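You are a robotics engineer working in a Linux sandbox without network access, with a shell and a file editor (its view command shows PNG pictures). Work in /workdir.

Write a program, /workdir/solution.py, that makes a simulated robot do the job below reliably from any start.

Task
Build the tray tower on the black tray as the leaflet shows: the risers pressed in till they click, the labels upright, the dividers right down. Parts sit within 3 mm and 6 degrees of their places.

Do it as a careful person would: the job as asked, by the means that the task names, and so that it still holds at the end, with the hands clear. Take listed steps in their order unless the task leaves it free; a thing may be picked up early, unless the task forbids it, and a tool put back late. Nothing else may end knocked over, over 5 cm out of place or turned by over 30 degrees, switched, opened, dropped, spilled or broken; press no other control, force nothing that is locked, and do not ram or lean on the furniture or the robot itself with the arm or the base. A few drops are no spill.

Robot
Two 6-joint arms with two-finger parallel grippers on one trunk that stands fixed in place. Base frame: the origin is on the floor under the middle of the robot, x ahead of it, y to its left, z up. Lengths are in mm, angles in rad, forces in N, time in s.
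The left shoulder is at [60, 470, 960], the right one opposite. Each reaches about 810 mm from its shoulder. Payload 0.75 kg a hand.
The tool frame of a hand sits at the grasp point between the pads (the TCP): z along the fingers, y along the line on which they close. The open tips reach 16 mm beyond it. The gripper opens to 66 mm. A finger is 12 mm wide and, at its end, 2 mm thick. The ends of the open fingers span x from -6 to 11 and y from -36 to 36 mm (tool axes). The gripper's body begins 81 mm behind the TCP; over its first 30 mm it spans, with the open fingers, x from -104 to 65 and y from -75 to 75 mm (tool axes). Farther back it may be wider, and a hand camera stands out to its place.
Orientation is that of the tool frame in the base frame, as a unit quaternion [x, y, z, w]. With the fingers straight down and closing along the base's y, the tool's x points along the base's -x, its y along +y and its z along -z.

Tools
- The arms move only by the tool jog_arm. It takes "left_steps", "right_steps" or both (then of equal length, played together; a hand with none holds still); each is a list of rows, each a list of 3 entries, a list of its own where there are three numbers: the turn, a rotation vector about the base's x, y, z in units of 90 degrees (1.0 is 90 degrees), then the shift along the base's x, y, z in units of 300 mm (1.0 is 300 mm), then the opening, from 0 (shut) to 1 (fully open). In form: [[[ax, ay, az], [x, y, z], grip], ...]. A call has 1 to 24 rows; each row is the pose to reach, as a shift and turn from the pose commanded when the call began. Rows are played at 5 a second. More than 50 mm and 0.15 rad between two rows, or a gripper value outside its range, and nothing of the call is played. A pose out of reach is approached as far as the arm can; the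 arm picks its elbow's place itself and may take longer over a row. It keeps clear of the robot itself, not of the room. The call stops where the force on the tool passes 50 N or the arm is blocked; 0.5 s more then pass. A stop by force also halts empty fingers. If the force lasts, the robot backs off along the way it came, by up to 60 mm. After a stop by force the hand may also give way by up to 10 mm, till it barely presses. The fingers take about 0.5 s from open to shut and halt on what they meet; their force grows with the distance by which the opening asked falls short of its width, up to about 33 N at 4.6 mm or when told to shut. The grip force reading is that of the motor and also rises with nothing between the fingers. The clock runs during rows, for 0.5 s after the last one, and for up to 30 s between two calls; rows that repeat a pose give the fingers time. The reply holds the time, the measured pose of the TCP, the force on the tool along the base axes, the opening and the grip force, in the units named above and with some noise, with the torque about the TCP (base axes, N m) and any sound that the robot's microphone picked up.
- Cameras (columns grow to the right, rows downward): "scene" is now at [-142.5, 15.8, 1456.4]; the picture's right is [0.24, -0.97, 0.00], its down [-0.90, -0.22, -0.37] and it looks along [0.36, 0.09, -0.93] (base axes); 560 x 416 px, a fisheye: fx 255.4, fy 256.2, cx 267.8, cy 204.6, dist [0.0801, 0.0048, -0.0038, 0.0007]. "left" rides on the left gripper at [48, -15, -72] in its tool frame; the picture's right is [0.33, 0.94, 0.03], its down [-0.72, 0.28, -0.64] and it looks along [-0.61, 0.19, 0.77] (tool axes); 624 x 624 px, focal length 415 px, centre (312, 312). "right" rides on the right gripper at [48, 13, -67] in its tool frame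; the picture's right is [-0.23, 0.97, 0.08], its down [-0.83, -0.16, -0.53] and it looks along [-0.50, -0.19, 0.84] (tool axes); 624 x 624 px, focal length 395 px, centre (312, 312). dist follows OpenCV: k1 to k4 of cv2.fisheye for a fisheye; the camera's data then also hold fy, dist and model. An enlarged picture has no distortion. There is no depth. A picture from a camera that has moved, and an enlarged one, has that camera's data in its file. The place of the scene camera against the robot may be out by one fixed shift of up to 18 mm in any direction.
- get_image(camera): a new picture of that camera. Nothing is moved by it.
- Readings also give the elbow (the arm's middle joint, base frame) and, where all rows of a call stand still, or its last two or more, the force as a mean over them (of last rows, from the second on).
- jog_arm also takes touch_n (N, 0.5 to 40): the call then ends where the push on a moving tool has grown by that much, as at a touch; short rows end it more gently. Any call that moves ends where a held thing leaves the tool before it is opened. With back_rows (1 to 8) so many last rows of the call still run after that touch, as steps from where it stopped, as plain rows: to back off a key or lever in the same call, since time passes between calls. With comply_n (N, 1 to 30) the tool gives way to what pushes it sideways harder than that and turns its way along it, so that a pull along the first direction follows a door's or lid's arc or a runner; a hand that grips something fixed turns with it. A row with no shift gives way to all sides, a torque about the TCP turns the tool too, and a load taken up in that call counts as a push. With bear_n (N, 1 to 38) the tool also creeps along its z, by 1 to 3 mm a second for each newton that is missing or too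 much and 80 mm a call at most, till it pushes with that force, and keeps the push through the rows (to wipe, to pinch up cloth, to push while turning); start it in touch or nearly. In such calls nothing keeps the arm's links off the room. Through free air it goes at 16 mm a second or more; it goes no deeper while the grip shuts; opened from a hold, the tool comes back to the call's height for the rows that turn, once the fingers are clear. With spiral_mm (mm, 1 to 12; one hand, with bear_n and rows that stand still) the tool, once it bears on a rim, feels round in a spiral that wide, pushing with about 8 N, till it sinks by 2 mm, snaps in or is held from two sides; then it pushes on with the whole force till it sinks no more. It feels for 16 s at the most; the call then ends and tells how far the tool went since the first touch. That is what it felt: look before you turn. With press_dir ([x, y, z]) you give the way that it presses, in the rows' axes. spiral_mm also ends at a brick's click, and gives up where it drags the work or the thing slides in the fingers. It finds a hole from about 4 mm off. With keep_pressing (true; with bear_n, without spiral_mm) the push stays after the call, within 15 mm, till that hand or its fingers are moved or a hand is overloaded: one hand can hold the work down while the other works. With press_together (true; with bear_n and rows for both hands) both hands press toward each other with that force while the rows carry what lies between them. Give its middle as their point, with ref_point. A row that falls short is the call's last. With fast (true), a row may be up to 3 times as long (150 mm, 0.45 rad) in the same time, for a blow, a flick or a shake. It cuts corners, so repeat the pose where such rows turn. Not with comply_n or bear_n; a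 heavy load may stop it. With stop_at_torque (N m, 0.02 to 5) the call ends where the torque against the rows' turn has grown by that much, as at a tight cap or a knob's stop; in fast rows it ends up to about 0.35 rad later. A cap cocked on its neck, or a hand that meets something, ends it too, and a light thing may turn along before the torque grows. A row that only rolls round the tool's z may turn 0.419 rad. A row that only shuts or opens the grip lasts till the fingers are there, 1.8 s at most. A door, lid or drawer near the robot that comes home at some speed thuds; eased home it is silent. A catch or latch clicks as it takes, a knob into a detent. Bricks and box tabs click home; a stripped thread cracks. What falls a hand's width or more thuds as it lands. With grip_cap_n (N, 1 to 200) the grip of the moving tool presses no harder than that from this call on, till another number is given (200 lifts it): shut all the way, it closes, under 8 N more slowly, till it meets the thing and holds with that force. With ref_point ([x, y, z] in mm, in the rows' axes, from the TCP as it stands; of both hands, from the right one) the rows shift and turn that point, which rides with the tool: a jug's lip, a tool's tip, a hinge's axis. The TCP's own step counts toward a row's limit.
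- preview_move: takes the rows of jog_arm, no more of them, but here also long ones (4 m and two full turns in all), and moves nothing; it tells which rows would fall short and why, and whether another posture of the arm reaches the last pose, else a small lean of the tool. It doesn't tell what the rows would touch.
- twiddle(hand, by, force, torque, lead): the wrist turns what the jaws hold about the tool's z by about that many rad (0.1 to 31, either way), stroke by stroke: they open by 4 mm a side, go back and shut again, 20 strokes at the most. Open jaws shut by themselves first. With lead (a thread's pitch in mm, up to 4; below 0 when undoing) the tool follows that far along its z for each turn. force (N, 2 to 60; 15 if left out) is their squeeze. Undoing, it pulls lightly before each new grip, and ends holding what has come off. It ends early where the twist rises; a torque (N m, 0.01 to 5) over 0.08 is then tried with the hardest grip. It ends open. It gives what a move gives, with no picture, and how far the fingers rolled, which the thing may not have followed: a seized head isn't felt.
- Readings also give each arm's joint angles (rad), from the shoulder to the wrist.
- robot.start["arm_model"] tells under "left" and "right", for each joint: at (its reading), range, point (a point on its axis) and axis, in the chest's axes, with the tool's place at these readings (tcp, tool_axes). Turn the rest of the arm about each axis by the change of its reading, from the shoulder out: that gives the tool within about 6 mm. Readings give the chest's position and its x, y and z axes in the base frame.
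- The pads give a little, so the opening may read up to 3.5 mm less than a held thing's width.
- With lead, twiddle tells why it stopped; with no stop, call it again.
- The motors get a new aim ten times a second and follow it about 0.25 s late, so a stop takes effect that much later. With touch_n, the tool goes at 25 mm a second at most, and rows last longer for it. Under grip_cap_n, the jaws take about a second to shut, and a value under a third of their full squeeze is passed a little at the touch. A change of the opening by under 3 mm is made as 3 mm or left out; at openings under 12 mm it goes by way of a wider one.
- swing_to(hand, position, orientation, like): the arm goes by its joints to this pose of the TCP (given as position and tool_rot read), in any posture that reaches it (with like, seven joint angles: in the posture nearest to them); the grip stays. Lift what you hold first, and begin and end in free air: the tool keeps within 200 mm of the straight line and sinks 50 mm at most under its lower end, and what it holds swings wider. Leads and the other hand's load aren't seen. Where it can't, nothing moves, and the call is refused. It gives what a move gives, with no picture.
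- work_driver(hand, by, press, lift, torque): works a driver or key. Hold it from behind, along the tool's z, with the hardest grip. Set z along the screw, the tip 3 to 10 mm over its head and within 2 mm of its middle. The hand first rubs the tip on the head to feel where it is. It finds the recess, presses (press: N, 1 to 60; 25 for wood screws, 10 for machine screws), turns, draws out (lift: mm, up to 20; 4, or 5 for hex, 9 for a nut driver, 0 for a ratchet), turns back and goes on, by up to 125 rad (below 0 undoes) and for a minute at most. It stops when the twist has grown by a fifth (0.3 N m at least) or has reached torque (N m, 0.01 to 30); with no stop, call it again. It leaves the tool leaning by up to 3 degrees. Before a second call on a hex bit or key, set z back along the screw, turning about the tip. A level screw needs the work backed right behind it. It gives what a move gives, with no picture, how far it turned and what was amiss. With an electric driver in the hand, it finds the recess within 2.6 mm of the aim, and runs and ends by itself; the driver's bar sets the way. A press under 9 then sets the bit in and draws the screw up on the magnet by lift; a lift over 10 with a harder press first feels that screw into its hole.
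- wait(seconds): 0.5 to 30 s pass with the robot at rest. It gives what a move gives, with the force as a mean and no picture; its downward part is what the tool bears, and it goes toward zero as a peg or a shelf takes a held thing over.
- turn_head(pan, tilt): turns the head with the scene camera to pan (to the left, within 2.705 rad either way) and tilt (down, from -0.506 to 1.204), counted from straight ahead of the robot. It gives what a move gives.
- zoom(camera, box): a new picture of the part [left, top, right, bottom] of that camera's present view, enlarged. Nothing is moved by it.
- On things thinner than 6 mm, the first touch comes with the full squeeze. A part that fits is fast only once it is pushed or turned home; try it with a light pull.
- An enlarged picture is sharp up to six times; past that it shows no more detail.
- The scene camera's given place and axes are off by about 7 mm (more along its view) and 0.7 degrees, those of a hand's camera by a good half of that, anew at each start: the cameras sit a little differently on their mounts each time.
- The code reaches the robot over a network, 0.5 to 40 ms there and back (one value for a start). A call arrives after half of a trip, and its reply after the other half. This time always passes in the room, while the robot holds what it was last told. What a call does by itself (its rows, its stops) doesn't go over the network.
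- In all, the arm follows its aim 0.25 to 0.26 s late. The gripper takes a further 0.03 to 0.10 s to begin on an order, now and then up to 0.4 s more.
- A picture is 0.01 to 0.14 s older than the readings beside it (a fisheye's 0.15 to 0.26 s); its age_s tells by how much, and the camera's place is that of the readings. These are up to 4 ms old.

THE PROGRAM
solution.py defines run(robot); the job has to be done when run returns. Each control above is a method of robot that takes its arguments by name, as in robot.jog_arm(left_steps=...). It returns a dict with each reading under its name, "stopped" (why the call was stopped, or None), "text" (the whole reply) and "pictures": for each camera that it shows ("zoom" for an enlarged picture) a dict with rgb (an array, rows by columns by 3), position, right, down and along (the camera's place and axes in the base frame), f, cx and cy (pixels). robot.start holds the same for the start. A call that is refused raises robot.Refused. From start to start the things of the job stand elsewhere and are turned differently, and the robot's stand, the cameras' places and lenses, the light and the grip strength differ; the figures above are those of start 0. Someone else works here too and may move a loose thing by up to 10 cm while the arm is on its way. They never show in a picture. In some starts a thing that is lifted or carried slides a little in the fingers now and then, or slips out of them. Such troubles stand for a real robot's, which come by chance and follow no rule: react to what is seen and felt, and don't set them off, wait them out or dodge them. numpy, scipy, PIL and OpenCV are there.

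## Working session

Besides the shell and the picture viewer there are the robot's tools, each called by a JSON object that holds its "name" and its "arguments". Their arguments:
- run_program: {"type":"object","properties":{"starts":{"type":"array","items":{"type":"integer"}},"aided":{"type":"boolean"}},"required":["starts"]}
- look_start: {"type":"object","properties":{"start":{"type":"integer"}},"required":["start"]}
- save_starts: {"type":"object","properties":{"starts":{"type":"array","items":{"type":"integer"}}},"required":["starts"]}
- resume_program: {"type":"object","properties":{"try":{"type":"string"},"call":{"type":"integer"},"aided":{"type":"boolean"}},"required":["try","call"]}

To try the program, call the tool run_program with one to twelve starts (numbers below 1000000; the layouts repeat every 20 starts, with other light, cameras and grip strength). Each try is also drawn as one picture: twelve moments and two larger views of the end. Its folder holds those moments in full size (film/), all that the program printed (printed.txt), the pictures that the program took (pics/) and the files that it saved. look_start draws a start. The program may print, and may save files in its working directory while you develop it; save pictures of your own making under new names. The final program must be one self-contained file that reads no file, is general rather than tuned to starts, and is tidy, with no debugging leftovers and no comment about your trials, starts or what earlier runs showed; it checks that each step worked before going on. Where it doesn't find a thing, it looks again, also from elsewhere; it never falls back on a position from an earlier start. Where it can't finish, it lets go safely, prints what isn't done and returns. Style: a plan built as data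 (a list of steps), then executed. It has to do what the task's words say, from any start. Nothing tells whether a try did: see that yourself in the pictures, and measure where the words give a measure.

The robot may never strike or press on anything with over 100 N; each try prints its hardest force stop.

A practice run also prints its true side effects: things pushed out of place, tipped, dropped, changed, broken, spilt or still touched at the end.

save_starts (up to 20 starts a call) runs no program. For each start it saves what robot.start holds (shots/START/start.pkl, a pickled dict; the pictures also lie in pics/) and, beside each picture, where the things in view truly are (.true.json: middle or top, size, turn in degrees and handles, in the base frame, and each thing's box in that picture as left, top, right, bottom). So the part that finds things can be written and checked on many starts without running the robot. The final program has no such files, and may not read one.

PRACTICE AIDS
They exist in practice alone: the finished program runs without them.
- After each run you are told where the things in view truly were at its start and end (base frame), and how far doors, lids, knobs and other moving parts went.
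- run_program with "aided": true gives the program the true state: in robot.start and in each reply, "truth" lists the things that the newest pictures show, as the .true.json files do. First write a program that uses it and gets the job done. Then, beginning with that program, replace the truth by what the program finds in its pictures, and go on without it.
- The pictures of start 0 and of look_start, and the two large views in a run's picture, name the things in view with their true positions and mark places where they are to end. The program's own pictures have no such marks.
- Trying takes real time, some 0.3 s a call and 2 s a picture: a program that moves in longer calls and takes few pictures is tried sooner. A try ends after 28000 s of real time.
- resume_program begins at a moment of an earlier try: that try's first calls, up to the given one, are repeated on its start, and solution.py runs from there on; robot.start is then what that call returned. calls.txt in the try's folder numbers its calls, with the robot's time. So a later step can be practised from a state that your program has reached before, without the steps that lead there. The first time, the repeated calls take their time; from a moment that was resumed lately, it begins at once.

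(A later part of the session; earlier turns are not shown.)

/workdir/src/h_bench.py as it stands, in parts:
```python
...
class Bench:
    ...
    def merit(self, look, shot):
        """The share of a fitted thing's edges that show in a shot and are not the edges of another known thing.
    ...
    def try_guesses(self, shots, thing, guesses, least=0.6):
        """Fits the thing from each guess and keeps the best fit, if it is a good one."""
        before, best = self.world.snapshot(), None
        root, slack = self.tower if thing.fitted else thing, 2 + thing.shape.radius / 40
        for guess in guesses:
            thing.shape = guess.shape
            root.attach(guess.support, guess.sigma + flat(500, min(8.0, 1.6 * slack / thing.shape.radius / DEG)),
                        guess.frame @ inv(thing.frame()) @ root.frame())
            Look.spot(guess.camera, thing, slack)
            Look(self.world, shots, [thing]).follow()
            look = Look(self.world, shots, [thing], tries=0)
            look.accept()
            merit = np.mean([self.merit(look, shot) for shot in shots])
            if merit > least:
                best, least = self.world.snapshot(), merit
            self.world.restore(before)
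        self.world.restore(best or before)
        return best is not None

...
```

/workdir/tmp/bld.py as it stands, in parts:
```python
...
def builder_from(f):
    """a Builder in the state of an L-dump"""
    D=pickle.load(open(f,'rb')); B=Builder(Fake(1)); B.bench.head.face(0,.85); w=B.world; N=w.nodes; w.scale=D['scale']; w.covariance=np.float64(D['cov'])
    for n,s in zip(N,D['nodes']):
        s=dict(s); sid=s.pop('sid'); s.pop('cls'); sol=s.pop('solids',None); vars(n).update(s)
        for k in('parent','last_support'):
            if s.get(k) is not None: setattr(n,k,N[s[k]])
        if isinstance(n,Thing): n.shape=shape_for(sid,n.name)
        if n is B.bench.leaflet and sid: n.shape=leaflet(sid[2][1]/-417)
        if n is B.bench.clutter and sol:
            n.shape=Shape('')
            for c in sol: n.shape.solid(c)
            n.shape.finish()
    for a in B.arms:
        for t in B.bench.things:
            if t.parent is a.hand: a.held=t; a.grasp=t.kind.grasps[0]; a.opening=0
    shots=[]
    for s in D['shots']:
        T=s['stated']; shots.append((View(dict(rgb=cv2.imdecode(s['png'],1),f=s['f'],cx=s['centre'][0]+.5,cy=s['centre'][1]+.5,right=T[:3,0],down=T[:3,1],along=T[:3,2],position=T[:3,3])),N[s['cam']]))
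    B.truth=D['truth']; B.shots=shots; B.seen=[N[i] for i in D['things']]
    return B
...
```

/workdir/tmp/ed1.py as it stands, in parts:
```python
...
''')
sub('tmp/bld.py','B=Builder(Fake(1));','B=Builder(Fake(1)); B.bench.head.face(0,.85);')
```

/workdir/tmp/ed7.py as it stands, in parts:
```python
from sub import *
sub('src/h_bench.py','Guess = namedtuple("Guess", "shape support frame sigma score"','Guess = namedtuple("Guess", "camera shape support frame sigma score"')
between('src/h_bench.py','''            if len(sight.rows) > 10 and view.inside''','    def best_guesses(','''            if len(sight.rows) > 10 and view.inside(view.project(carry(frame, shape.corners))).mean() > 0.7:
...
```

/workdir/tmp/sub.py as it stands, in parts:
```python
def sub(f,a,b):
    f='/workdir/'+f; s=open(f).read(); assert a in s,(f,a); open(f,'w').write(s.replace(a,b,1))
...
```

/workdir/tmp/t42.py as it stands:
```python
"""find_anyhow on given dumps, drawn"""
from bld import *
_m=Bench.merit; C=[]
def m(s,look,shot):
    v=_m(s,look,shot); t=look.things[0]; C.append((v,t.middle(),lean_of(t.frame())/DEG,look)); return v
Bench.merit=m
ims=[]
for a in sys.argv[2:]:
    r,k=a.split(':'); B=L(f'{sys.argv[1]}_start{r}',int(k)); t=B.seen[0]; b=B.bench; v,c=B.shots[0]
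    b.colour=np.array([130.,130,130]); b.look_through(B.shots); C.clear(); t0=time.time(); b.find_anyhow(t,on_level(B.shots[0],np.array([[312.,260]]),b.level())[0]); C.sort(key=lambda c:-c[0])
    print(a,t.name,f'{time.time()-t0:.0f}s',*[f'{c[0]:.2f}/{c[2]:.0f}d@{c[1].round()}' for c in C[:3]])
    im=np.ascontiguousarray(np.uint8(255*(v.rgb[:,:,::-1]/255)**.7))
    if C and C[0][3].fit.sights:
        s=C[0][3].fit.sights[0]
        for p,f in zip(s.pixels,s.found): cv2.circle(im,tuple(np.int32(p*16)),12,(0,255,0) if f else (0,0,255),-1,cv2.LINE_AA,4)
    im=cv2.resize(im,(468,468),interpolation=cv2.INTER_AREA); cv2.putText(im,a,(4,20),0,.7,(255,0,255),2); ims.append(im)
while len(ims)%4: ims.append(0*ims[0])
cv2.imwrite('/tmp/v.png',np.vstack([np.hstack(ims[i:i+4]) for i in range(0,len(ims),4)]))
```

```bash
cd /workdir; cat src/i_plan.py src/j_work.py
```

```text
# ---------------------------------------------------------------------------
# Where an arm has room, and which grasps take a part to its place
# ---------------------------------------------------------------------------

HOVER = 45.0

Stance = namedtuple("Stance", "cost frame")
Hold = namedtuple("Hold", "arm grasp")
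NO_STANCE = Stance(np.inf, None)


def stand_off(part):
    """How far a hand waits from a part in the other hand; a large part may hang farther from where it is expected."""
    return HOVER + part.shape.radius / 6


def hand_shapes(tool, opening):
    """The shapes of a hand, each with its frame and the mm that it must keep off things."""
    return [(PALM, tool, 3.0)] + [(shape, tool @ shift(y=side * opening / 2), 0.0) for shape, side in zip(FINGERS, (1, -1))]


class Room:
    """Shapes at frames, for asking how near an arm would come to them."""
    SIGHT = 15.0

    def __init__(self, placed):
        self.points = np.concatenate([carry(frame, shape.wires) for shape, frame in placed if shape.radius < 600])
        self.planes = np.concatenate([shape.planes @ inv(frame) * norm(frame[:, 0]) for shape, frame in placed])
        self.counts = np.concatenate([shape.counts for shape, _ in placed])

    def gap(self, shape, frame):
        points = carry(inv(frame), self.points[abs(self.points[:, 1] - carry(frame, shape.middle)[1]) < shape.radius + 25])
        points = points[((points > shape.low - self.SIGHT) & (points < shape.high + self.SIGHT)).all(1)]
        return min(distances(carry(frame, shape.corners), self.planes, self.counts).min(),
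                   shape.distance(points).min(initial=self.SIGHT))

    def hand_gap(self, tool, opening):
        return min(self.gap(shape, frame) - margin for shape, frame, margin in hand_shapes(tool, opening))

    def arm_gap(self, arm, angles, opening, held=None):
        tool = arm.tool_at(angles)
        gaps = [self.hand_gap(tool, opening)]
        if gaps[0] > 0:
            gaps += [self.gap(shape, frame) - 3 for shape, frame in zip(LIMBS, arm.chain.limbs(angles))]
            gaps += [self.gap(held.shape, held.sized(tool @ held.local))] if held else []
        return min(gaps)

    def stance(self, hold, part, frame, turns):
        """The best of a part's look-alike turns for a hand that comes straight down on it where it has that frame."""
        arm, grasp = hold
        tools = frame @ turns @ grasp.frame(part.scale)
        postures = arm.solve(np.stack([shift(z=height) @ tools for height in (0, HOVER / 3, HOVER)], 1))
        strains, best = arm.strain(postures, grasp.LEEWAY / 40).mean(1), NO_STANCE
        for k in np.argsort(strains):
            if strains[k] >= best.cost - 0.05:
                break
            gaps = (self.arm_gap(arm, angles, grasp.opening) + grasp.LEEWAY for angles in postures[k])
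            gap = next(gaps)
            if gap > 0 and strains[k] + max(0, 5 - gap) / 10 < best.cost and min(gaps) > 0:
                best = Stance(strains[k] + max(0, 5 - gap) / 10, turns[k])
        return best

    def passable(self, arm, start, end, spare):
        postures = arm.ramp(start, end, 18.0)
        return all(self.arm_gap(arm, postures[k], arm.opening, arm.held) >= spare(arm.tool_at(postures[k]))
                   for k in np.random.default_rng(0).permutation(len(postures)))

    def way(self, arm, goal):
        """Postures that lead to the goal: straight, or by way of some that are higher and drawn in."""
        def spare(tool):
            """The room to keep; near the ends of the way, hardly more than there is at them."""
            return min(11.0, *(gap - 5 + norm(tool[:3, 3] - end[:3, 3]) / 5 for gap, end in zip(gaps, tools)))

        tools, random = [arm.hand.frame(), arm.tool_at(goal)], np.random.default_rng(0)
        gaps = [self.arm_gap(arm, angles, arm.opening, arm.held) for angles in (arm.angles, goal)]
        ways = [[]]
        for rise, back in sorted(product((0, 35, 70, 110, 160, 220), (0, 50, 110, 180)), key=sum)[1:]:
            first, last = (arm.drawn_in(tool, rise, back) for tool in tools)
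            ways += [[first], [last], [arm.drawn_in(arm.tool_at((arm.angles + goal) / 2), rise, back)], [first, last]]
        for _ in range(150):
            rises, backs = random.uniform(0, 220, 3), random.uniform(-30, (100, 250, 100))
            middle = arm.drawn_in(arm.tool_at(arm.angles + random.uniform(0, 1, 6) * (goal - arm.angles)), rises[1], backs[1])
            ways.append([arm.drawn_in(tools[0], rises[0], backs[0]), middle, arm.drawn_in(tools[1], rises[2], backs[2])])
        for way in ways:
            if all(np.isfinite(arm.strain(via, (0, 0, -0.15, 0, 0, 0))) for via in way) and all(
                    self.passable(arm, *leg, spare) for leg in zip([arm.angles] + way, way + [goal])):
                return way + [goal]
        raise Trouble(f"the {arm.name} arm finds no free way")


class Planner:
    HANDOVER = 2.0

    def __init__(self, bench, arms):
        self.bench, self.world, self.arms = bench, bench.world, arms
        self.matches = {}

    def room(self, *absent):
        """The room without the given nodes and all that hangs on them."""
        return Room([(node.shape, node.sized()) for node in self.bench.obstacles()
                     if not set(absent) & set(node.lineage())])

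    def still_room(self, *absent):
        return self.room(*[arm.base for arm in self.arms], *absent)

    def worst_strain(self, steps, site):
        """How awkward the most awkward of the steps is with the black tray at a site."""
        frames, scale, worst = {BLACK_TRAY: site}, self.world.scale, 0.0
        for kind, base, local in steps:
            frames[kind] = frames[base] @ pose(local[:3, :3], local[:3, 3] * scale)
            for grasps in (kind.grasps, kind.presses):
                tools = (frames[kind] @ kind.turns)[:, None] @ np.array([grasp.frame(scale) for grasp in grasps])
                strains = [arm.strain(arm.solve(np.array([tools, shift(z=HOVER) @ tools]))).mean(0) for arm in self.arms]
                worst = max(worst, (np.array(strains) + [grasp.cost for grasp in grasps]).min())
        return worst

    def site(self, steps):
        """Where the black tray has to go for the arms to reach the whole tower; None if it can stay."""
        tray = self.bench.tower
        room, best = self.still_room(tray), Stance(self.worst_strain(steps, tray.frame()) - 0.6, None)
        for x, y, yaw in sorted(product(range(-150, 46, 15), range(-60, 61, 20), range(-20, 21, 10)), key=norm):
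            site, cost = shift(x, y) @ tray.frame() @ turn(Z, yaw * DEG), norm((x, y, yaw)) / 70
            if cost + 0.6 < best.cost and room.gap(tray.shape, tray.sized(shift(z=14) @ site)) > 12:
                best = min(best, Stance(cost + self.worst_strain(steps, site), site), key=lambda stance: stance.cost)
        return best.frame

    def pressing(self, part, seat):
        """The best hold and stance for pressing a part home, near where it stands highest."""
        room, best = self.still_room(), (np.inf, None, None)
        turns = part.kind.turns if part.kind is RISER else part.kind.turns[:1]
        costs = {grasp: grasp.cost - seat.misfit(part, grasp.point)[2] / 2 for grasp in part.kind.presses}
        for grasp, arm in product(sorted(costs, key=costs.get), self.arms):
            if costs[grasp] < best[0]:
                stance = room.stance(Hold(arm, grasp), part, part.frame(), turns)
                if costs[grasp] + stance.cost < best[0]:
                    best = costs[grasp] + stance.cost, Hold(arm, grasp), stance
        if best[1] is None:
            raise Trouble(f"no hand can press the {part.name}")
        return best[1:]

    def match(self, part, given, taken):
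        """The turn of the part's look-alike frame that gives two hands the most room on it, and that room."""
        key = (given, taken)
        if key not in self.matches:
            giver = given.frame(part.scale)
            room = Room([(shape, frame) for shape, frame, _ in hand_shapes(giver, given.opening)])
            turns = [pose(), turn(Z, np.pi)][:len(part.kind.turns)]
            spin = max(turns, key=lambda spin: norm(carry(spin @ taken.frame(part.scale) - giver, -60 * Z)))
            taker = spin @ taken.frame(part.scale)
            gap = room.hand_gap(taker, taken.opening)
            if gap > 0:
                gap = min(gap, room.hand_gap(taker @ shift(z=-20), taken.opening),
                          room.hand_gap(shift(*20 * giver[:3, 2]) @ taker, taken.opening),
                          2 * Room([(part.shape, part.sized(pose()))]).hand_gap(taker, taken.opening))
            self.matches[key] = spin, gap
        return self.matches[key]

    def meeting(self, room, part, giver, taker):
        """The cost and the giver's pose of the best handover, low over the tower."""
        spin, gap = self.match(part, giver.grasp, taker.grasp)
        if gap < 4 - giver.grasp.LEEWAY:
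            return NO_STANCE
        grips = giver.grasp.frame(part.scale), spin @ taker.grasp.frame(part.scale)
        left = giver.arm.side * unit(carry(grips[0], -200 * Z) - carry(grips[1], -200 * Z))
        ahead = unit(np.cross(grips[0][:3, 2] + grips[1][:3, 2], left))
        centred = inv(pose(np.c_[ahead, left, np.cross(ahead, left)], (grips[0] + grips[1])[:3, 3] / 2))
        tower = self.bench.tower.frame()[:3, 3]
        choices = np.array(list(product((-140, -70, 0), (-60, 0, 60), (110, 160, 220, 290), (-20, 0, 20), (0, -20))))
        frames = np.array([shift(tower[0] + x, y, tower[2] + z) @ turn(Z, yaw * DEG) @ turn(Y, pitch * DEG) @ centred
                           for x, y, z, yaw, pitch in choices])
        postures = [np.stack([hold.arm.solve(frames @ grip @ shift(z=-back)) for back in (0, stand_off(part))], 1)
                    for hold, grip in zip((giver, taker), grips)]
        costs = (giver.arm.strain(postures[0]) + taker.arm.strain(postures[1])).mean(1) / 2
        costs += (choices[:, 2] - choices[:, 0] + abs(choices[:, 1] - tower[1])) / 600
        for k in np.argsort(costs)[:np.isfinite(costs).sum()]:
            if room.gap(part.shape, part.sized(frames[k])) > 12 and all(
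                    room.arm_gap(hold.arm, angles[k, 0], hold.grasp.opening) > 10
                    for hold, angles in zip((giver, taker), postures)):
                return Stance(costs[k] + max(0, 10 - gap) / 10, frames[k] @ grips[0])
        return NO_STANCE

    def route(self, part, place):
        """The cost of taking a part to a place, and the holds, one after another, each with its stance.

        Holds are the nodes of a graph. Its edges get hopeful costs first and are checked as they turn up on
        the cheapest path.
        """
        grasps, turns = list(part.kind.grasps), part.kind.turns
        holds = [Hold(arm, grasp) for arm in self.arms for grasp in grasps]
        holds += [Hold(arm, PresentGrasp(arm)) for arm in self.arms if arm.held is part]
        source, sink, held = len(holds), len(holds) + 1, len(holds) % 2
        room, bare = self.still_room(), self.still_room(part)
        lying = lean_of(part.frame()) > 1       # then the fingertips may touch what the part lies on
        ends = {source: (room, shift(z=3.5 * lying) @ part.frame()), sink: (bare, place)}

        def hope(hold, end):
            return hold.arm.strain(hold.arm.solve(ends[end][1] @ turns @ hold.grasp.frame(part.scale)), 0.07).min()

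        def check(before, after):
            if before == source and held:
                return Stance(0.0, None)
            if before in ends or after in ends:
                space, frame = ends[max(before, after)]
                return space.stance(holds[min(before, after)], part, frame, turns)
            return self.meeting(bare, part, holds[before], holds[after])

        sides, own = np.array([(hold.arm.side, hold.grasp.cost + 0.01) for hold in holds]).T
        fixed = np.full((sink + 1, sink + 1), np.inf)
        fixed[:source, :source] = np.where(sides != sides[:, None], self.HANDOVER + own, np.inf)
        fixed[:source, sink] = [0.01 if hold.grasp.seats else np.inf for hold in holds]
        fixed[source, held * (source - 1):source] = own[held * (source - 1):]
        costs, stances = fixed.copy(), {}
        costs[:source, :source] += 0.5
        costs[:source, sink] += [hope(hold, sink) for hold in holds]
        costs[source, :source] += [0 if held else hope(hold, source) for hold in holds]
        while True:
            totals, before = dijkstra(costs, indices=source, return_predecessors=True)
            if np.isinf(totals[sink]):
                return np.inf, []
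            edges = [(before[sink], sink)]
            while edges[0][0] != source:
                edges.insert(0, (before[edges[0][0]], edges[0][0]))
            edge = next((edge for edge in [edges[-1]] + edges if edge not in stances), None)
            if edge is None:
                return totals[sink], [(holds[min(after, before) if after == sink else after], stances[before, after])
                                      for before, after in edges]
            stances[edge] = check(*edge)
            costs[edge] = fixed[edge] + stances[edge].cost


# ---------------------------------------------------------------------------
# Picking, passing, putting and pressing, with a look before and after each
# ---------------------------------------------------------------------------

def pointing(position, heading, tilt):
    """A pose of the tool whose fingers are tilted from straight down toward a heading."""
    return shift(*position) @ turn(Z, heading) @ turn(Y, np.pi - tilt)


class Worker:
    GAZE = np.array([-0.42, 0.0, 0.9])      # from the tool toward the middle of its camera's view

    def __init__(self, robot):
        self.world = World()
        self.arms = [Arm(robot, self.world, name) for name in ("left", "right")]
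        self.arms[0].other, self.arms[1].other = self.arms[::-1]
        self.bench = Bench(robot, self.world)
        self.planner = Planner(self.bench, self.arms)
        self.vantages = [Node(self.world, None, pose()) for _ in range(2)]
        self.headings = cycle([(0.9, -0.9), (0.0, 1.9), (-1.9, -0.2)])

    def travel(self, arm, tool):
        arm.withdraw()
        arm.follow(self.planner.room(arm.base).way(arm, arm.solve(tool)), 24.0 if arm.held else 38.0, rest=2)

    def park(self, arm):
        """Takes an arm out of the way: beside the trunk or, with a part, over its own side of the table."""
        arm.withdraw()
        angles = arm.solve(pointing((200, arm.side * 720, 1090), arm.side * 0.9, 0.3))
        if arm.held:
            room, tool = self.planner.room(arm.base), arm.hand.frame()
            choices = [arm.drawn_in(tool, *mm) * (0, 1, 1, 1, 1, 1) for mm in product((0, 50, 100, 150), (0, 60, 120))]
            angles = next((angles for angles in choices if np.isfinite(arm.strain(angles))
                           and room.arm_gap(arm, angles, 0, arm.held) > 12), arm.angles)
        if norm(arm.angles - angles) > 0.2:
            self.travel(arm, arm.tool_at(angles))

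    def call(self, arm, tool):
        """Brings one arm in, with the other out of its way."""
        self.park(arm.other)
        self.travel(arm, tool)

    def gaze(self, arm, spot, distance, heading=0.0, tilt=0.0):
        """Turns an arm's camera on a spot, from as steeply above as it reaches. Tells whether it does."""
        bearing, room = np.arctan2(*(spot - arm.chain.shoulder)[1::-1]), self.planner.still_room()
        with suppress(Trouble):
            for lean in sorted(np.arange(-0.4, 1.0, 0.1), key=abs):
                tool = (shift(*spot) @ turn(Z, bearing) @ turn(Y, -lean) @ pointing((0, 0, 0), heading, tilt)
                        @ shift(*-distance * self.GAZE))
                if arm.strain(arm.solve(tool)) < 1.5 and room.arm_gap(arm, arm.solve(tool), arm.opening) > 11:
                    self.call(arm, tool)
                    return True
        return False

    def calibrate(self, arm):
        """Learns the errors of an arm's readings from pictures of its fingers, a tray near it and the middle one."""
        trays = [thing for thing in self.bench.things if thing.kind in TRAYS and thing.parent]
        if not trays:
            raise Trouble("no tray is to be seen")
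        near, middle = (min(trays, key=lambda tray: abs(tray.middle()[1] - y)) for y in (arm.chain.shoulder[1], 0))
        for tray, distance, heading, tilt in ((near, 200, 0.0, 0.0), (near, 130, 1.3, -0.3), (near, 150, -1.3, -0.2),
                                              (middle, 260, -0.5, 0.0), (middle, 150, 0.7, 0.0)):
            reached = self.gaze(arm, tray.middle(), distance, heading, tilt)
            for opening in (25, FULL_OPENING) if heading == 0 else ():
                arm.grip(opening)
                arm.find_fingers()
            if reached:
                observe(self.world, [arm.shoot()], [tray], 4000)

    def see(self, arms, things):
        shots = [arm.shoot() for arm in arms] + [self.bench.head.shoot(things[0].corners())]
        for thing in things:
            thing.unsettle()
        missed = observe(self.world, shots, things)
        for thing in missed:
            if not (thing.in_hand() or thing.fitted or thing.parent in missed or thing is self.bench.tower):
                thing.lose(1)
        if missed:
            raise Trouble(f"the {missed[-1].name} is not where it was thought to be")

    def examine(self, spot, headings):
        """Two pictures of a spot from different sides, or fewer where no free hand gets there."""
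        arms, shots = sorted(self.arms, key=lambda arm: norm(arm.chain.shoulder - spot)), []
        for arm, heading in product(arms, headings):
            if len(shots) < 2 and not arm.held and self.gaze(arm, spot, 210, heading):
                if arm.opening < FULL_OPENING:
                    arm.grip(FULL_OPENING)
                (view, camera), vantage = arm.shoot(), self.vantages[len(shots)]
                vantage.attach(arm.base, all_round(0.7, 0.15), camera.frame())
                shots.append((view, vantage))
        return shots

    def hunt(self, kinds):
        """Looks for missing things with the hands' cameras: at the likely spots first, then all over the table."""
        bench, spots, headings = self.bench, [], next(self.headings)
        wanted = [thing for thing in bench.missing() if thing.kind in kinds]
        for thing in wanted:
            spots += [other.middle() for other in [thing] + bench.all(RACK) * (thing.kind is RISER) if other.frame()[2, 3]]
            spots += bench.leads(thing, bench.falls(thing.kind), 2)
        grid = product((320, 490, 660), range(-510, 600, 170), [0])
        for spot in spots + sorted(grid, key=lambda spot: norm((spots or [0 * Z])[0] - spot)):
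            wanted = [thing for thing in wanted if not thing.parent]
            shots = self.examine(bench.under(spot), headings) if wanted else []
            if len(shots) == 2:
                bench.look_through(shots)
                for thing in wanted:
                    bench.find_anyhow(thing, spot)

    def close_in(self, part, hold, tool, away):
        """Brings the open fingers round a part from where away(mm) is, and shuts them."""
        arm, grasp = hold
        arm.exit = arm.hand.frame()
        self.see([arm], [part])
        arm.glide(away(HOVER / 3))
        self.see([arm], [part])
        arm.glide(tool())
        arm.settle(tool(), [PINCH], 0.9)
        arm.grasp = grasp
        arm.grip(0)
        if not arm.feels_part():
            part.misses += 1
            raise Trouble(f"the fingers have missed the {part.name}")

    def reach_down(self, part, hold, spin):
        def tool():
            return part.frame() @ spin @ hold.grasp.frame(part.scale)

        hold.arm.withdraw()
        hold.arm.opening = hold.grasp.opening
        self.call(hold.arm, shift(z=HOVER) @ tool())
        self.close_in(part, hold, tool, lambda mm: shift(z=mm) @ tool())

    def pick(self, part, hold, spin):
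        part.unsettle(5)
        self.reach_down(part, hold, spin)
        hold.arm.take(part)
        hold.arm.exit = shift(z=HOVER) @ hold.arm.hand.frame()
        hold.arm.withdraw()
        self.see([hold.arm], [part])

    def hand_over(self, part, giver, taker, meeting):
        spin = self.planner.match(part, giver.grasp, taker.grasp)[0]

        def tool():
            return part.frame() @ spin @ taker.grasp.frame(part.scale)

        self.call(giver.arm, meeting)
        taker.arm.opening = taker.grasp.opening
        self.travel(taker.arm, tool() @ shift(z=-stand_off(part)))
        self.close_in(part, taker, tool, lambda mm: tool() @ shift(z=-mm))
        giver.arm.held, giver.arm.exit = None, giver.arm.hand.frame() @ shift(z=-stand_off(part))
        taker.arm.take(part)
        giver.arm.withdraw()
        self.see([taker.arm], [part])

    def put(self, arm, seat, spin):
        """Lowers the held part into its seat, lifting it and aiming anew while it lands on the rim or jams.

        A plate goes in with one corner first, which is then moved up to the end of the slot.
        """
        part, kind = arm.held, arm.held.kind

        def tool(height, slant=0):
            return seat.frame() @ spin @ shift(z=height) @ turn(Y, slant * kind.dip / part.shape.high[0]) @ inv(part.local)

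        def detour(height):
            return (seat.frame() @ spin)[:3, 0] * slant * kind.dip * (0.8 if height < 8.5 else -0.5)

        def feet():
            return carry(part.sized(part.local), part.shape.corners[part.shape.corners[:, 2] == 0])

        self.call(arm, tool(HOVER))
        arm.exit, arm.clicked = arm.hand.frame(), False
        self.see([arm], seat.with_base(part))
        slant = min((-1, 1), key=lambda slant: arm.strain(arm.solve(tool(kind.entry, slant))))
        for _ in range(5):
            arm.glide(shift(*detour(HOVER)) @ tool(kind.entry + kind.dip + 5, slant))
            self.see([arm], seat.with_base(part))
            arm.settle(shift(*detour(HOVER)) @ tool(kind.entry + kind.dip + 4, slant), feet(), 0.9)
            arm.press(tool(kind.entry - 7 - 0.8 * kind.dip, slant), kind.forces[0],
                      sway=seat.frame()[:3, 1] * kind.dip / 3, detour=detour)
            part.unsettle(2)
            self.see([arm], seat.with_base(part))
            if seat.has_entered(part):
                short = arm.press(tool(0), kind.forces[1], 4.0, seat.frame()[:3, 0] * kind.dip / 3)
                if short < 7 or kind is RISER:
                    return self.let_go(arm, part, seat, short)
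                part.unsettle(4)
                self.see([arm], seat.with_base(part))
            arm.glide(shift(z=max(8, kind.entry - seat.misfit(part, part.shape.corners)[:, 2].min())) @ arm.hand.frame())
        raise Trouble(f"the {part.name} does not go into its seat")

    def let_go(self, arm, part, seat, short):
        """Leaves a part in its seat, where the hand has stopped some mm short, and looks how far it has got."""
        part.attach(seat.base, all_round(1, 1))
        part.clicked, arm.held, arm.exit = arm.clicked, None, shift(z=HOVER) @ arm.hand.frame()
        arm.withdraw()
        if part.clicked or short < 2 and part.kind is not RISER:
            part.attach(seat.base, all_round(0.7, 0.7 / part.shape.radius / DEG), seat.nearest(part))
        else:
            part.attach(seat.base, doubt(0.7, 0.7, 2, 3, 3, 0.5), shift(z=max(short, 2.5)) @ seat.nearest(part))
        self.see([arm], seat.with_base(part))

    def press_home(self, part, seat):
        hold, stance = self.planner.pressing(part, seat)
        self.reach_down(part, hold, stance.frame)
        hold.arm.clicked = False
        tool = seat.nearest(part) @ stance.frame @ hold.grasp.frame(part.scale)
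        short = hold.arm.press(tool, part.kind.forces[2], 4.0, seat.frame()[:3, 0] * part.kind.dip / 3)
        self.let_go(hold.arm, part, seat, short)

    def lay_down(self, arm):
        """Sets the held part down on the nearest free spot of the table, as it is held or with the fingers down."""
        part, room, present = arm.held, self.planner.still_room(), arm.hand.frame()
        spots = sorted(product(range(250, 700, 40), range(-700, 701, 40)), key=lambda spot: norm(spot - present[:2, 3]))
        attitudes = [pose(present[:3, :3])] + [pointing((0, 0, 0), heading, 0) for heading in (0, 1.5, -1.5)]
        for attitude, spot in product(attitudes, spots):
            height = self.bench.level() - carry(part.sized(attitude @ part.local), part.shape.corners)[:, 2].min()
            angles = arm.solve(shift(*spot, height + 14) @ attitude)
            if arm.strain(angles) < 1.5 and room.arm_gap(arm, angles, arm.grasp.opening, part) > 8:
                self.call(arm, shift(*spot, height + HOVER) @ attitude)
                arm.exit = arm.hand.frame()
                arm.glide(shift(*spot, height + 2) @ attitude, 8.0)
                arm.held = None
                part.attach(self.bench.table)
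                return arm.withdraw()
        raise Trouble(f"there is no room to lay the {part.name} down")
```

```bash
cd /workdir; cat src/k_job.py src/z_dev.py
```

```text
# ---------------------------------------------------------------------------
# The plan, and working through it
# ---------------------------------------------------------------------------

Step = namedtuple("Step", "kind base local")


def tower_plan(labels):
    """The leaflet's steps: a kind of part, the tray that takes it, and its place in that tray's axes."""
    across, steps = turn(Z, np.pi / 2), []
    for tray, label, next_tray in zip((BLACK_TRAY, BLUE_TRAY), labels, (BLUE_TRAY, PEN_TRAY)):
        steps.append(Step(label, tray, shift(-HALF_LENGTH - 2.5, 0, FLOOR) @ across))
        steps += [Step(RISER, tray, shift(x, y, RISER_SEAT)) for x, y in SOCKETS]
        steps.append(Step(next_tray, tray, shift(z=STOREY)))
    steps.append(Step(LONG_DIVIDER, PEN_TRAY, shift(z=FLOOR)))
    return steps + [Step(SHORT_DIVIDER, PEN_TRAY, shift(x, 0, FLOOR) @ across) for x in NOTCHES]


class Builder(Worker):
    def __init__(self, robot):
        super().__init__(robot)
        self.done = {}

    def prepare(self):
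        """Finds the kit, reads the leaflet and gives the steps."""
        bench = self.bench
        for arm in self.arms:
            with suppress(Trouble):
                arm.follow([arm.drawn_in(arm.hand.frame(), 70, 50)], 25.0, rest=0)
        for pan, tilt in Head.POSES:
            bench.head.face(pan, tilt)
            with suppress(Trouble):
                self.look_around()
            if bench.labels and bench.tower.parent:
                break
        for arm in self.arms[::-1]:
            self.calibrate(arm)
        bench.read_leaflet()
        bench.find_clutter()
        self.hunt(KIT)
        if not bench.labels or not bench.tower.parent:
            raise Trouble(f"the {'black tray' if bench.labels else 'leaflet'} is not to be seen")
        steps = tower_plan(bench.labels)
        site = self.planner.site(steps)
        return steps if site is None else [Step(BLACK_TRAY, None, inv(bench.table.frame()) @ site)] + steps

    def choose(self, kind, seat):
        """Of the loose parts of a kind the one that is on its way, else one out of its holder, else the easiest."""
        parts = [part for part in self.bench.all(kind) if part.parent and not part.fitted]
        parts = [part for part in parts if part.parent is not self.bench.table] or parts
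        if not parts:
            raise Trouble(f"no {kind.name} is to be seen")
        if len(parts) == 1:
            return parts[0]
        return min(parts, key=lambda part: self.planner.route(part, seat.frame())[0] + 10 * self.bench.is_stored(part))

    def advance(self, part, seat):
        """Takes a part over the next leg of its way to a seat."""
        legs = self.planner.route(part, seat.frame())[1]
        if not legs:
            raise Trouble(f"no grasp takes the {part.name} to its place")
        (first, start), (second, stance) = legs[:2]
        if first.arm.held is not part:
            self.pick(part, first, start.frame)
        elif second is not first:
            self.hand_over(part, first, second, stance.frame)
        else:
            self.put(first.arm, seat, stance.frame)

    def look_around(self):
        for arm in sorted(self.arms, key=lambda arm: bool(arm.held)):
            self.park(arm)
        self.bench.survey()

    def recover(self, kind, seat):
        """Finds everything anew; a missing part may also have fallen into its seat."""
        self.look_around()
        for part in self.bench.all(kind):
            if part.lifted and not part.parent:
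                self.bench.find_at(part, seat.base, shift(z=3) @ seat.frame())
        self.hunt([kind])

    def fit(self, kind, seat):
        """Works till a part is seen to sit in its seat, and a riser is heard to click. One that jams is set in anew."""
        presses = 0
        for _ in range(10):
            part = self.choose(kind, seat)
            if part.parent is not seat.base or not seat.has_entered(part) or presses and seat.rise(part) > 9:
                presses = 0
                self.advance(part, seat)
            elif seat.is_home(part, presses):
                seat.keep(part)
                return part
            else:
                presses += 1
                self.press_home(part, seat)
        raise Trouble(f"the {kind.name} does not go right down")

    def do(self, step):
        seat = Seat(self.bench.all(step.base)[0] if step.base else self.bench.table, step.local)
        for troubles in range(8):
            try:
                if troubles:
                    self.recover(step.kind, seat)
                self.done[self.fit(step.kind, seat)] = step
                return
            except Trouble as trouble:
                print(f"Looking again, as {trouble}.")
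        raise Trouble(f"the {step.kind.name} could not be fitted")

    def inspect(self):
        """The steps whose label or divider a last look, with the hands clear, does not show in its place."""
        self.look_around()
        strays = [part for part in self.done if part.kind.dip
                  and observe(self.world, [self.bench.head.shoot(part.corners())], [part])]
        for part in strays:
            part.fitted = False
            part.lose(2)
        return [self.done[part] for part in strays]

    def finish(self):
        for arm in sorted(self.arms, key=lambda arm: bool(arm.held)):
            with suppress(Trouble):
                arm.withdraw()
                if arm.held:
                    self.lay_down(arm)
                self.park(arm)


def run(robot):
    builder = Builder(robot)
    try:
        for plan in (builder.prepare, builder.inspect):
            for step in plan():
                builder.do(step)
    except Trouble as trouble:
        print(f"Giving up, as {trouble}.")
    builder.finish()
    undone = [part.name for part in builder.bench.things if not part.fitted and part.kind not in (BLACK_TRAY, RACK)]
    print(f"Not fitted: {', '.join(undone)}." if undone else "The tower is built.")

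# ======================= DEV =======================
import pickle, time, os, traceback
np.set_printoptions(precision=2,suppress=True,linewidth=220)
LOG=open('log.txt','w')
def log(*a): print(*a,file=LOG,flush=True)
class Spy:
    def __init__(s,r): s.r=r; s.start=r.start; s.Refused=r.Refused; s.truth=r.start.get('truth'); s.n=0; s.t=0
    def __getattr__(s,k):
        def f(**a):
            s.n+=1; o=getattr(s.r,k)(**a)
            if o.get('pictures') and o.get('truth'): s.truth=o['truth']
            s.t=o.get('time_s',s.t)
            if k not in('zoom','get_image'):
                extra=[l for l in o['text'].split('\n') if not l.startswith(('left_','right_','chest','head ','time','left joints','right joints','stops so far'))]
                if o['stopped'] or any('played' not in l or 'ound' in l for l in extra): log('   !',s.n,s.t,k,o['stopped'],extra)
            return o
        return f
def overlay(s,k=1.5,gam=0.7,text=''):
    im=np.uint8(255*(s.view.rgb[:,:,::-1]/255.)**gam); k=k*624/im.shape[0]
    im=cv2.resize(im,None,fx=k,fy=k,interpolation=cv2.INTER_CUBIC)
    for p,f,o in zip(s.pixels,s.found,s.outline):
        cv2.circle(im,tuple(np.int32(((p+.5)*k-.5)*16)),14,((0,255,0) if o else (0,255,255)) if f else (0,0,255),-1,cv2.LINE_AA,4)
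    cv2.putText(im,text,(4,20),0,0.7,(255,0,255),2)
    return im
NL=[0]
def dump(world,shots,tag,things=()):
    NL[0]+=1; name=f'L{NL[0]:03d}_{tag}'; N=world.nodes
    st=[{k:(N.index(v) if isinstance(v,Node) else v) for k,v in vars(n).items() if k not in('world','shape','chain','kind') and not (isinstance(v,(list,tuple)) and any(isinstance(u,Node) for u in v))}|{'cls':type(n).__name__,'sid':SID(n.shape),'solids':[c for c,_ in n.shape.solids] if n.shape and n.shape.material=='' else None} for n in N]
    sh=[dict(png=cv2.imencode('.png',v.rgb)[1],f=v.focal,centre=v.centre,stated=v.stated,cam=N.index(c)) for v,c in shots]
    pickle.dump(dict(scale=world.scale,cov=np.float32(world.covariance),nodes=st,shots=sh,things=[N.index(t) for t in things],truth=SPY[0].truth),open(name+'.pkl','wb'))
    return name
def SID(s): return None if s is None else (s.material,len(s.solids),tuple(s.low.round(0)),tuple(s.high.round(0)),len(s.edges))
SPY=[None]
_init=Look.__init__; LAST=[]
def _look(self,world,shots,things,*a,**k): _init(self,world,shots,things,*a,**k); LAST.append(self); del LAST[:-30]
Look.__init__=_look
_observe=observe
def observe(world,shots,things,*a,**k):
    name=dump(world,shots,things[0].name.replace(' ','_'),things); t=time.time(); LAST.clear()
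    ok=_observe(world,shots,things,*a,**k); l=[l for l in LAST if l.things is things][-1]
    txt=' '.join(f'{t.name[:3]}:{l.tally(t)[0]:.0f}/{l.tally(t)[1]:.2f}' for t in things)
    log('  ',name[:4],SPY[0].n,f'|x|={norm(LAST[0].fit.x):.1f}',txt,'WIDE'*(l is not LAST[1]),'FAILED' if ok else '',f'{time.time()-t:.1f}s')
    if l.fit.sights: cv2.imwrite(f'{name}.jpg',np.hstack([cv2.resize(overlay(s,1.25,text=name+' '+txt),(780,780)) for s in l.fit.sights]))
    return ok

MOV=[]
_send=Arm.send
def _s(self,aims,**k):
    q0,a0=self.angles.copy(),self.aim.copy(); _send(self,aims,**k)
    MOV.append(dict(n=SPY[0].n,h=self.name,q0=q0,a0=a0,a1=aims[-1],q1=self.angles.copy(),rows=len(aims),F=self.read('force'),M=self.read('moment'),qr=self.read('joint angles')[Chain.MOVING]*self.chain.signs))
Arm.send=_s

_find=Bench.find
def _f(s,t):
    t0=time.time(); ok=_find(s,t); log('    find',t.name,ok,t.middle().round(),f'lean {lean_of(t.frame())/DEG:.0f} {time.time()-t0:.1f}s'); return ok
Bench.find=_f
_ff=Bench.find_anyhow
def _f2(s,t,spot):
    t0=time.time(); name=dump(s.world,s.tiles,'hunt',[t]); _ff(s,t,spot); ok=t.parent is not None; log('    fallen',name[:4],t.name,ok,*([t.middle().round(),tru(t)] if ok else []),f'{time.time()-t0:.1f}s'); return ok
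Bench.find_anyhow=_f2
_ld=Bench.leads
def _l2(s,t,r,n):
    if n!=3: return _ld(s,t,r,n)
    t0=time.time(); name=dump(s.world,s.tiles,'leads',[t]); o=_ld(s,t,r,n); log('    leads',name[:4],t.name,*np.round(o),f'{time.time()-t0:.1f}s'); return o
Bench.leads=_l2
def tru(t):
    T=SPY[0].truth
    if not T or not isinstance(t,Thing): return ''
    key={'black tray':'tray','blue tray':'tray','pen tray':'pen'}.get(t.name,t.name.split()[-1]); c=[u for u in T if key in u['name']]
    if not c: return ''
    u=min(c,key=lambda u:norm(u['centre']-t.middle()))
    return f"[{t.name} true {np.array(u['centre'])} yaw {u['yaw']} tilt {u['tilt']} est-true {(t.middle()-u['centre']).round(1)} lean {lean_of(t.frame())/DEG:.1f}]"
def gs(h):
    R=h.grasp.rotation; return f"{h.arm.name[0]}{np.arctan2(R[0,2],-R[2,2])/DEG:.0f}{'f' if R[1,1]<0 else ''}@{h.grasp.point.round()}"
def desc(a):
    return a.name if isinstance(a,(Thing,Arm,Kind)) else gs(a) if isinstance(a,Hold) else a.kind.name+str(a.local[:3,3]) if isinstance(a,Step) else ''
def trace(cls,name,after=None):
    f=getattr(cls,name)
    def g(self,*a,**k):
        if not after: log('=' if name=='do' else '>',SPY[0].n,SPY[0].t,f'r{time.time()-T0:.0f}',name,*filter(None,map(desc,a)))
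        try: return f(self,*a,**k)
        finally:
            if after: after(self,*a)
    setattr(cls,name,g)
T0=time.time()
for n in('pick','hand_over','put','let_go','press_home','calibrate','hunt','lay_down'): trace(Worker,n)
for n in('do','recover'): trace(Builder,n)
trace(Worker,'see',lambda s,arms,things:log('     ',tru(things[0])))
trace(Arm,'grip',lambda a,o:log('    grip',o,'w',a.read('grip_width'),a.read('gripper_force')))
trace(Arm,'bear',lambda a,T,st,F:log('    bear',SPY[0].n,f'{F:.0f}N','off',(carry(a.hand.frame(),PINCH)-carry(PT[0],PINCH)).round(1),'F',a.read('force'),'CLICK'*a.clicked))
PT=[None]; _press=Arm.press
def _p(s,T,*a,**k): PT[0]=T; return _press(s,T,*a,**k)
Arm.press=_p
trace(Seat,'has_entered',lambda s,p:log('    misfit',s.misfit(p,(0,0,0)).round(1),'rise',round(s.rise(p),1),'lean',round(lean_of(p.frame())/DEG,1)))
_print=print
def print(*a,**k):
    _print(*a,**k)
    if not k:
        log('PRINT',SPY[0].n,*a)
        if SPY[0].truth: pickle.dump(SPY[0].truth,open(f'truth{SPY[0].n}.pkl','wb'))
_run=run
def run(robot):
    SPY[0]=Spy(robot)
    try: _run(SPY[0])
    except Exception: log(traceback.format_exc()); _print(traceback.format_exc()[-90:])
    pickle.dump(MOV,open('moves.pkl','wb'))
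    _print('calls',SPY[0].n,'real',round(time.time()-T0))
```

```bash
cd /workdir/tmp; export OMP_NUM_THREADS=1 OPENBLAS_NUM_THREADS=1
python - <<'E'
from sub import sub
sub('bld.py',"w.covariance=np.float64(D['cov'])","w.covariance=np.pad(np.float64(D['cov']),(0,1+6*len(N)-len(D['cov'])))")
E
cat sub.py; grep -n "np.pad" bld.py | cut -c1-60; (time python t42.py 020 65:21 65:22 65:120 60:12 65:23 65:33 65:40 65:38) 2>&1 | tail -14
```

```text
def sub(f,a,b):
    f='/workdir/'+f; s=open(f).read(); assert a in s,(f,a); open(f,'w').write(s.replace(a,b,1))
def between(f,a,b,new):
    f='/workdir/'+f; s=open(f).read(); i=s.index(a); j=s.index(b,i) if b else len(s); open(f,'w').write(s[:i]+new+s[j:])
                ~~~~~~~~~~~^^^^^^^^^^^
  File "/workdir/src/a_geom.py", line 31, in rotation_of
    return cv2.Rodrigues(np.array(vector, float))[0]
           ~~~~~~~~~~~~~^^^^^^^^^^^^^^^^^^^^^^^^^
cv2.error: OpenCV(4.12.0) /io/opencv/modules/calib3d/src/calibration_base.cpp:131: error: (-2:Unspecified error) in function 'void cv::Rodrigues(cv::InputArray, cv::OutputArray, cv::OutputArray)'
> Input matrix must be 1x3 or 3x1 for a rotation vector, or 3x3 for a rotation matrix:
>     '((srcSz == Size(3, 1) || srcSz == Size(1, 3)) && srccn == 1) || (srcSz == Size(1, 1) && srccn == 3) || (srcSz == Size(3, 3) && srccn == 1)'
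> where
>     'srcSz' is [1 x 0]


real	0m3.349s
user	0m3.089s
sys	0m0.170sTraceback (most recent call last):
  File "<stdin>", line 2, in <module>
  File "/workdir/tmp/sub.py", line 2, in sub
    f='/workdir/'+f; s=open(f).read(); assert a in s,(f,a); open(f,'w').write(s.replace(a,b,1))
                       ~~~~^^^
FileNotFoundError: [Errno 2] No such file or directory: '/workdir/bld.py'
```

```bash
cd /workdir/tmp; export OMP_NUM_THREADS=1 OPENBLAS_NUM_THREADS=1
python - <<'E'
from sub import sub
sub('tmp/bld.py',"w.covariance=np.float64(D['cov'])","w.covariance=np.pad(np.float64(D['cov']),(0,1+6*len(N)-len(D['cov'])))")
E
(time python t42.py 020 65:21 65:22 65:120 60:12 65:23 65:33 65:40 65:38) 2>&1 | tail -14
```

```text
65:21 riser 3s 0.55/20d@[511. 472. 800.] 0.49/42d@[521. 468. 804.] 0.45/17d@[474. 509. 789.]
65:22 riser 3s 0.65/42d@[522. 468. 803.] 0.65/42d@[532. 468. 792.] 0.60/44d@[515. 477. 809.]
65:120 riser 3s 0.80/0d@[526. 483. 795.] 0.67/22d@[536. 484. 794.] 0.61/43d@[566. 486. 780.]
60:12 riser 5s 0.83/4d@[683. 496. 785.] 0.72/17d@[678. 497. 784.] 0.67/42d@[675. 498. 780.]
65:23 riser 3s 0.29/43d@[403.  -3. 810.] 0.22/2d@[343.  21. 797.] 0.18/3d@[291.   1. 797.]
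65:33 riser 3s 0.34/2d@[ 341. -141.  797.] 0.26/86d@[411. -14. 796.] 0.22/4d@[336.  48. 788.]
65:40 riser 3s 0.52/41d@[ 413. -643.  805.] 0.50/41d@[ 417. -666.  807.] 0.49/40d@[ 392. -474.  813.]
65:38 riser 3s 0.63/21d@[ 478. -328.  824.] 0.44/2d@[ 494. -323.  789.] 0.35/5d@[ 261. -405.  797.]

real	0m27.928s
user	0m27.430s
sys	0m0.153s
```

View /tmp/v.png

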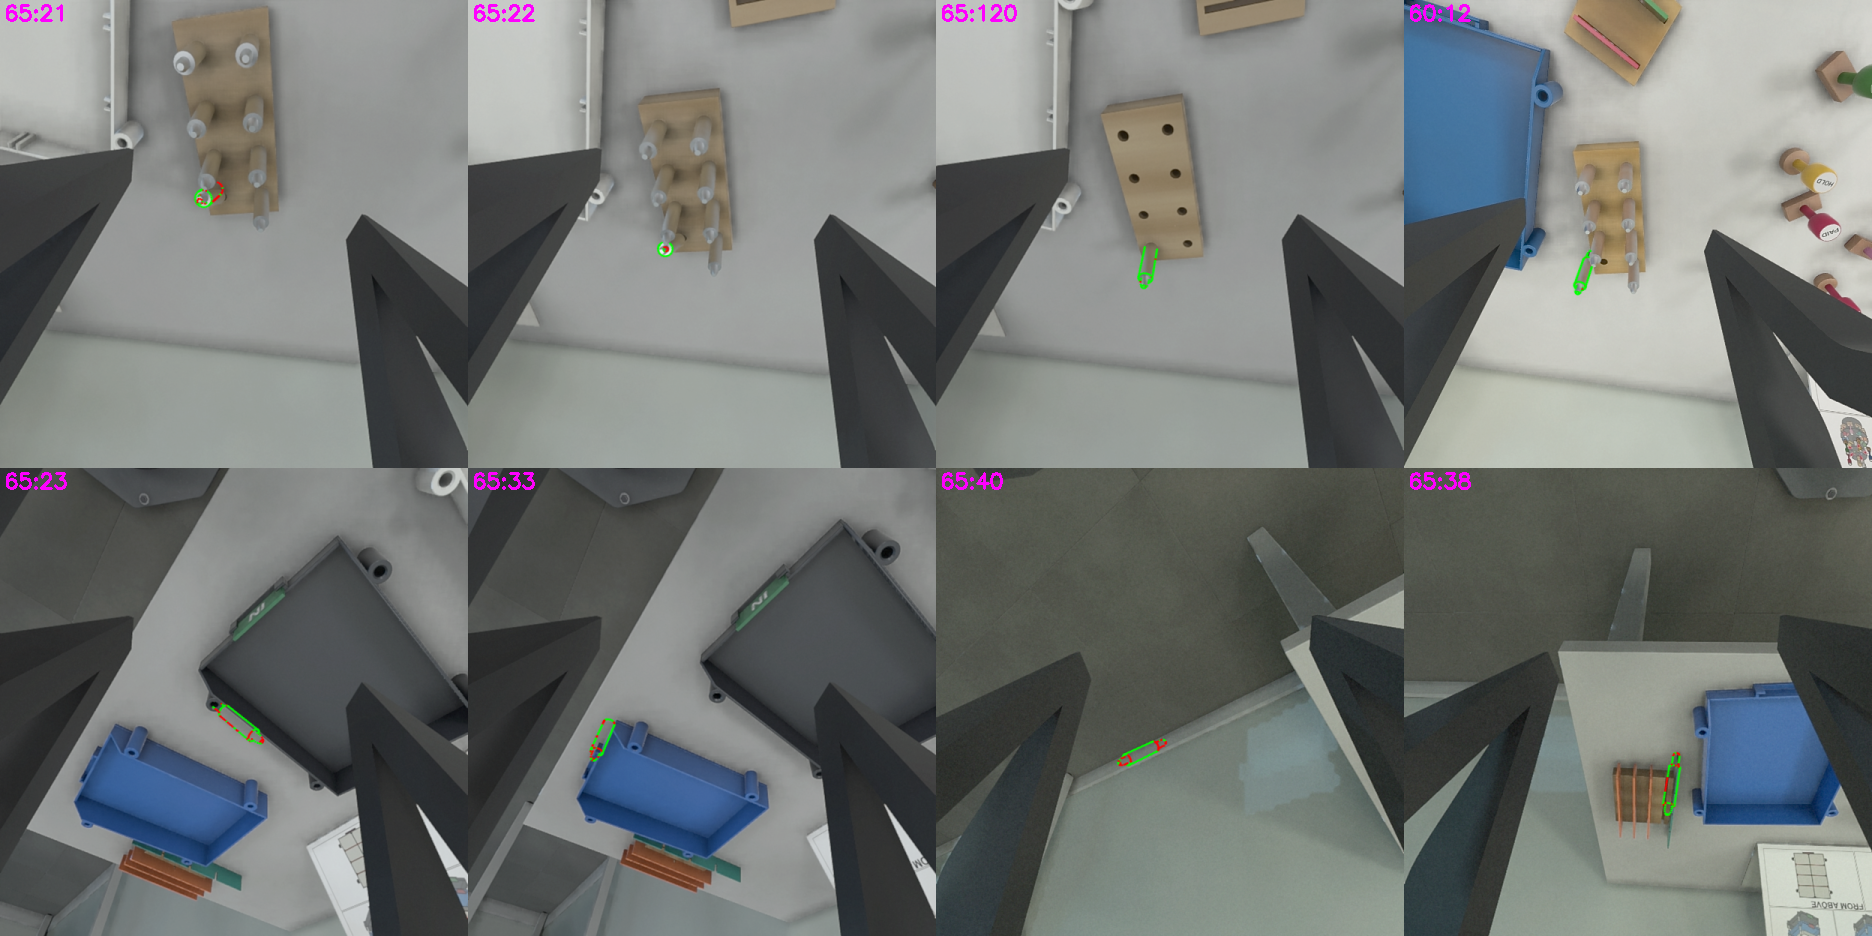

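```bash
cd /workdir/tmp; export OMP_NUM_THREADS=1 OPENBLAS_NUM_THREADS=1
(python t34.py riser '018_start4?' '018_start5?' > /tmp/o1.txt 2>&1 &  python t34.py label '018_start*' > /tmp/o2.txt 2>&1; python t34.py divider '018_start*' > /tmp/o3.txt 2>&1; wait); for i in 1 2 3; do echo; cat /tmp/o$i.txt | cut -c1-3500; done
```

```text
41:082 [90] T 0.70/92d/215 F 0.59/75d/219 3s | 41:091 [90, 90] T 0.64/96d/205 F 0.55/20d/162 3s | 41:104 [90, 90] T 0.69/92d/217 F 0.63/97d/235 3s | 41:109 [90, 90] T 0.00/94d/405 F 0.66/43d/155 4s | 43:028 [0] T 0.85/0d/179 F 0.55/39d/89 3s | 43:029 [0] T 0.79/1d/161 F 0.41/43d/126 3s | 43:030 [] T - F 0.58/42d/117 2s | 43:031 [0] T - F 0.54/41d/92 3s | 43:081 [90, 0] T 0.82/0d/184 F 0.45/90d/212 3s | 43:094 [90, 0] T 0.58/93d/180 F 0.65/36d/80 6s | 45:082 [0] T 0.79/0d/156 F 0.78/40d/121 2s | 48:042 [90] T - F 0.44/37d/107 2s | 48:045 [] T - F 0.46/34d/205 2s | 48:046 [90] T 0.50/108d/217 F 0.75/42d/100 4s | 48:099 [] T - F 0.43/27d/188 2s | 48:100 [] T - F 0.55/42d/219 4s | 48:110 [12, 81, 5, 90, 12] T 0.71/5d/99 F 0.62/44d/89 7s | 48:139 [] T - F 0.54/9d/181 3s | 51:011 [] T - F 0.81/4d/119 2s | 51:012 [] T - F 0.61/39d/151 3s | 51:035 [] T - F 0.60/41d/157 2s | 51:036 [] T - F 0.55/36d/132 3s | 51:037 [] T - F 0.54/34d/201 3s | 51:039 [] T - F 0.50/1d/141 3s | 51:045 [90] T - F 0.61/92d/199 2s | 51:119 [90, 90] T 0.56/41d/266 F 0.72/41d/139 3s | 52:072 [90] T 0.81/91d/303 F 0.72/46d/150 4s | 52:078 [0] T 0.85/1d/193 F 0.51/42d/125 3s | 52:081 [] T - F 0.20/45d/167 2s | 52:082 [] T - F 0.63/43d/114 3s | 52:083 [] T - F 0.69/42d/102 6s | 52:084 [] T - F 0.29/43d/272 3s | 52:085 [0] T 0.90/0d/135 F 0.60/97d/157 3s | 52:088 [] T - F 0.49/43d/235 2s | 52:089 [] T - F 0.49/1d/108 3s | 52:090 [] T - F 0.66/42d/114 6s | 52:091 [] T - F 0.40/45d/58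 3s | 52:104 [90, 0] T 0.88/0d/222 F 0.59/2d/202 3s | 57:011 [5] T 0.72/7d/143 F 0.59/91d/147 3s | 57:013 [] T - F 0.63/41d/203 4s | 57:015 [] T - F 0.55/48d/292 4s | 57:017 [] T - F 0.49/3d/177 3s | 

41:015 [90] T 0.84/88d/95 F 0.55/67d/140 1s | 43:015 [90] T 0.87/93d/260 F 0.57/70d/290 1s | 43:065 [90] T 0.83/93d/193 F 0.64/16d/346 1s | 48:015 [90] T 0.84/88d/153 F 0.64/69d/283 1s | 51:103 [90] T 0.92/87d/428 F 0.72/70d/380 1s | 52:060 [90] T 0.44/0d/342 F 0.43/2d/174 1s | 52:061 [] T - F 0.47/54d/244 1s | 52:062 [] T - F 0.48/1d/135 1s | 52:063 [90] T 0.44/1d/220 F 0.45/22d/369 1s | 52:064 [] T - F 0.58/87d/122 1s | 

45:109 [90] T 0.91/91d/1083 F 0.67/93d/832 6s | 45:139 [] T - F - 0s | 45:140 [] T - F - 0s | 45:141 [90] T - F - 0s | 
```

```bash
cd /workdir/tmp; export OMP_NUM_THREADS=1 OPENBLAS_NUM_THREADS=1
python - <<'E'
from sub import sub
sub('src/h_bench.py',"merit = np.mean([self.merit(look, shot) for shot in shots])","merit = np.prod([self.merit(look, shot) for shot in shots]) ** (1 / len(shots))")
E
cat t13.py; (python t13.py 0 1 2 3 4 5 6 7 9 > /tmp/o1.txt 2>&1 & python t13.py 10 11 12 13 14 15 16 18 19 > /tmp/o2.txt 2>&1; wait); cat /tmp/o1.txt /tmp/o2.txt | cut -c1-260
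```

```text
from fake import *
def traits(shot,t,bodies,table):
    p=pixels_of(shot,t.corners()); lo,hi=np.maximum(p.min(0),0),np.minimum(p.max(0),shot[0].size-1)
    if (hi<=lo).any(): return
    px=np.random.default_rng(0).uniform(lo,hi,(600,2)); px=px[owners(shot,bodies,px)==bodies.index(t)]
    if len(px)<30: return
    r,g,b=np.log((View.sample(shot[0].soft,px)+4)/(table+4)).T
    return np.median([(r+g+b)/3,r-g,b-g],axis=1)
if __name__=='__main__':
  for n in map(int,sys.argv[1:]):
    r=Fake(n); w=World(); A=[Arm(r,w,s) for s in('left','right')]; b=Bench(r,w); b.head.face(0,.85)
    for a in A: a.base.local=shift(z=-3000)
    b.survey(); print(n,[t.name for t in b.things if not t.parent],flush=True)
    pickle.dump([(t.shape.material,traits(b.close_up(t.corners()),t,w.bodies(),b.colour)) for t in b.things if t.parent],open(f'/tmp/col{n}.pkl','wb'))
0 []
1 []
2 []
3 []
4 []
5 []
6 []
7 []
9 []
10 []
11 ['riser']
12 ['riser']
13 []
14 []
15 []
16 []
18 []
19 ['riser']
```

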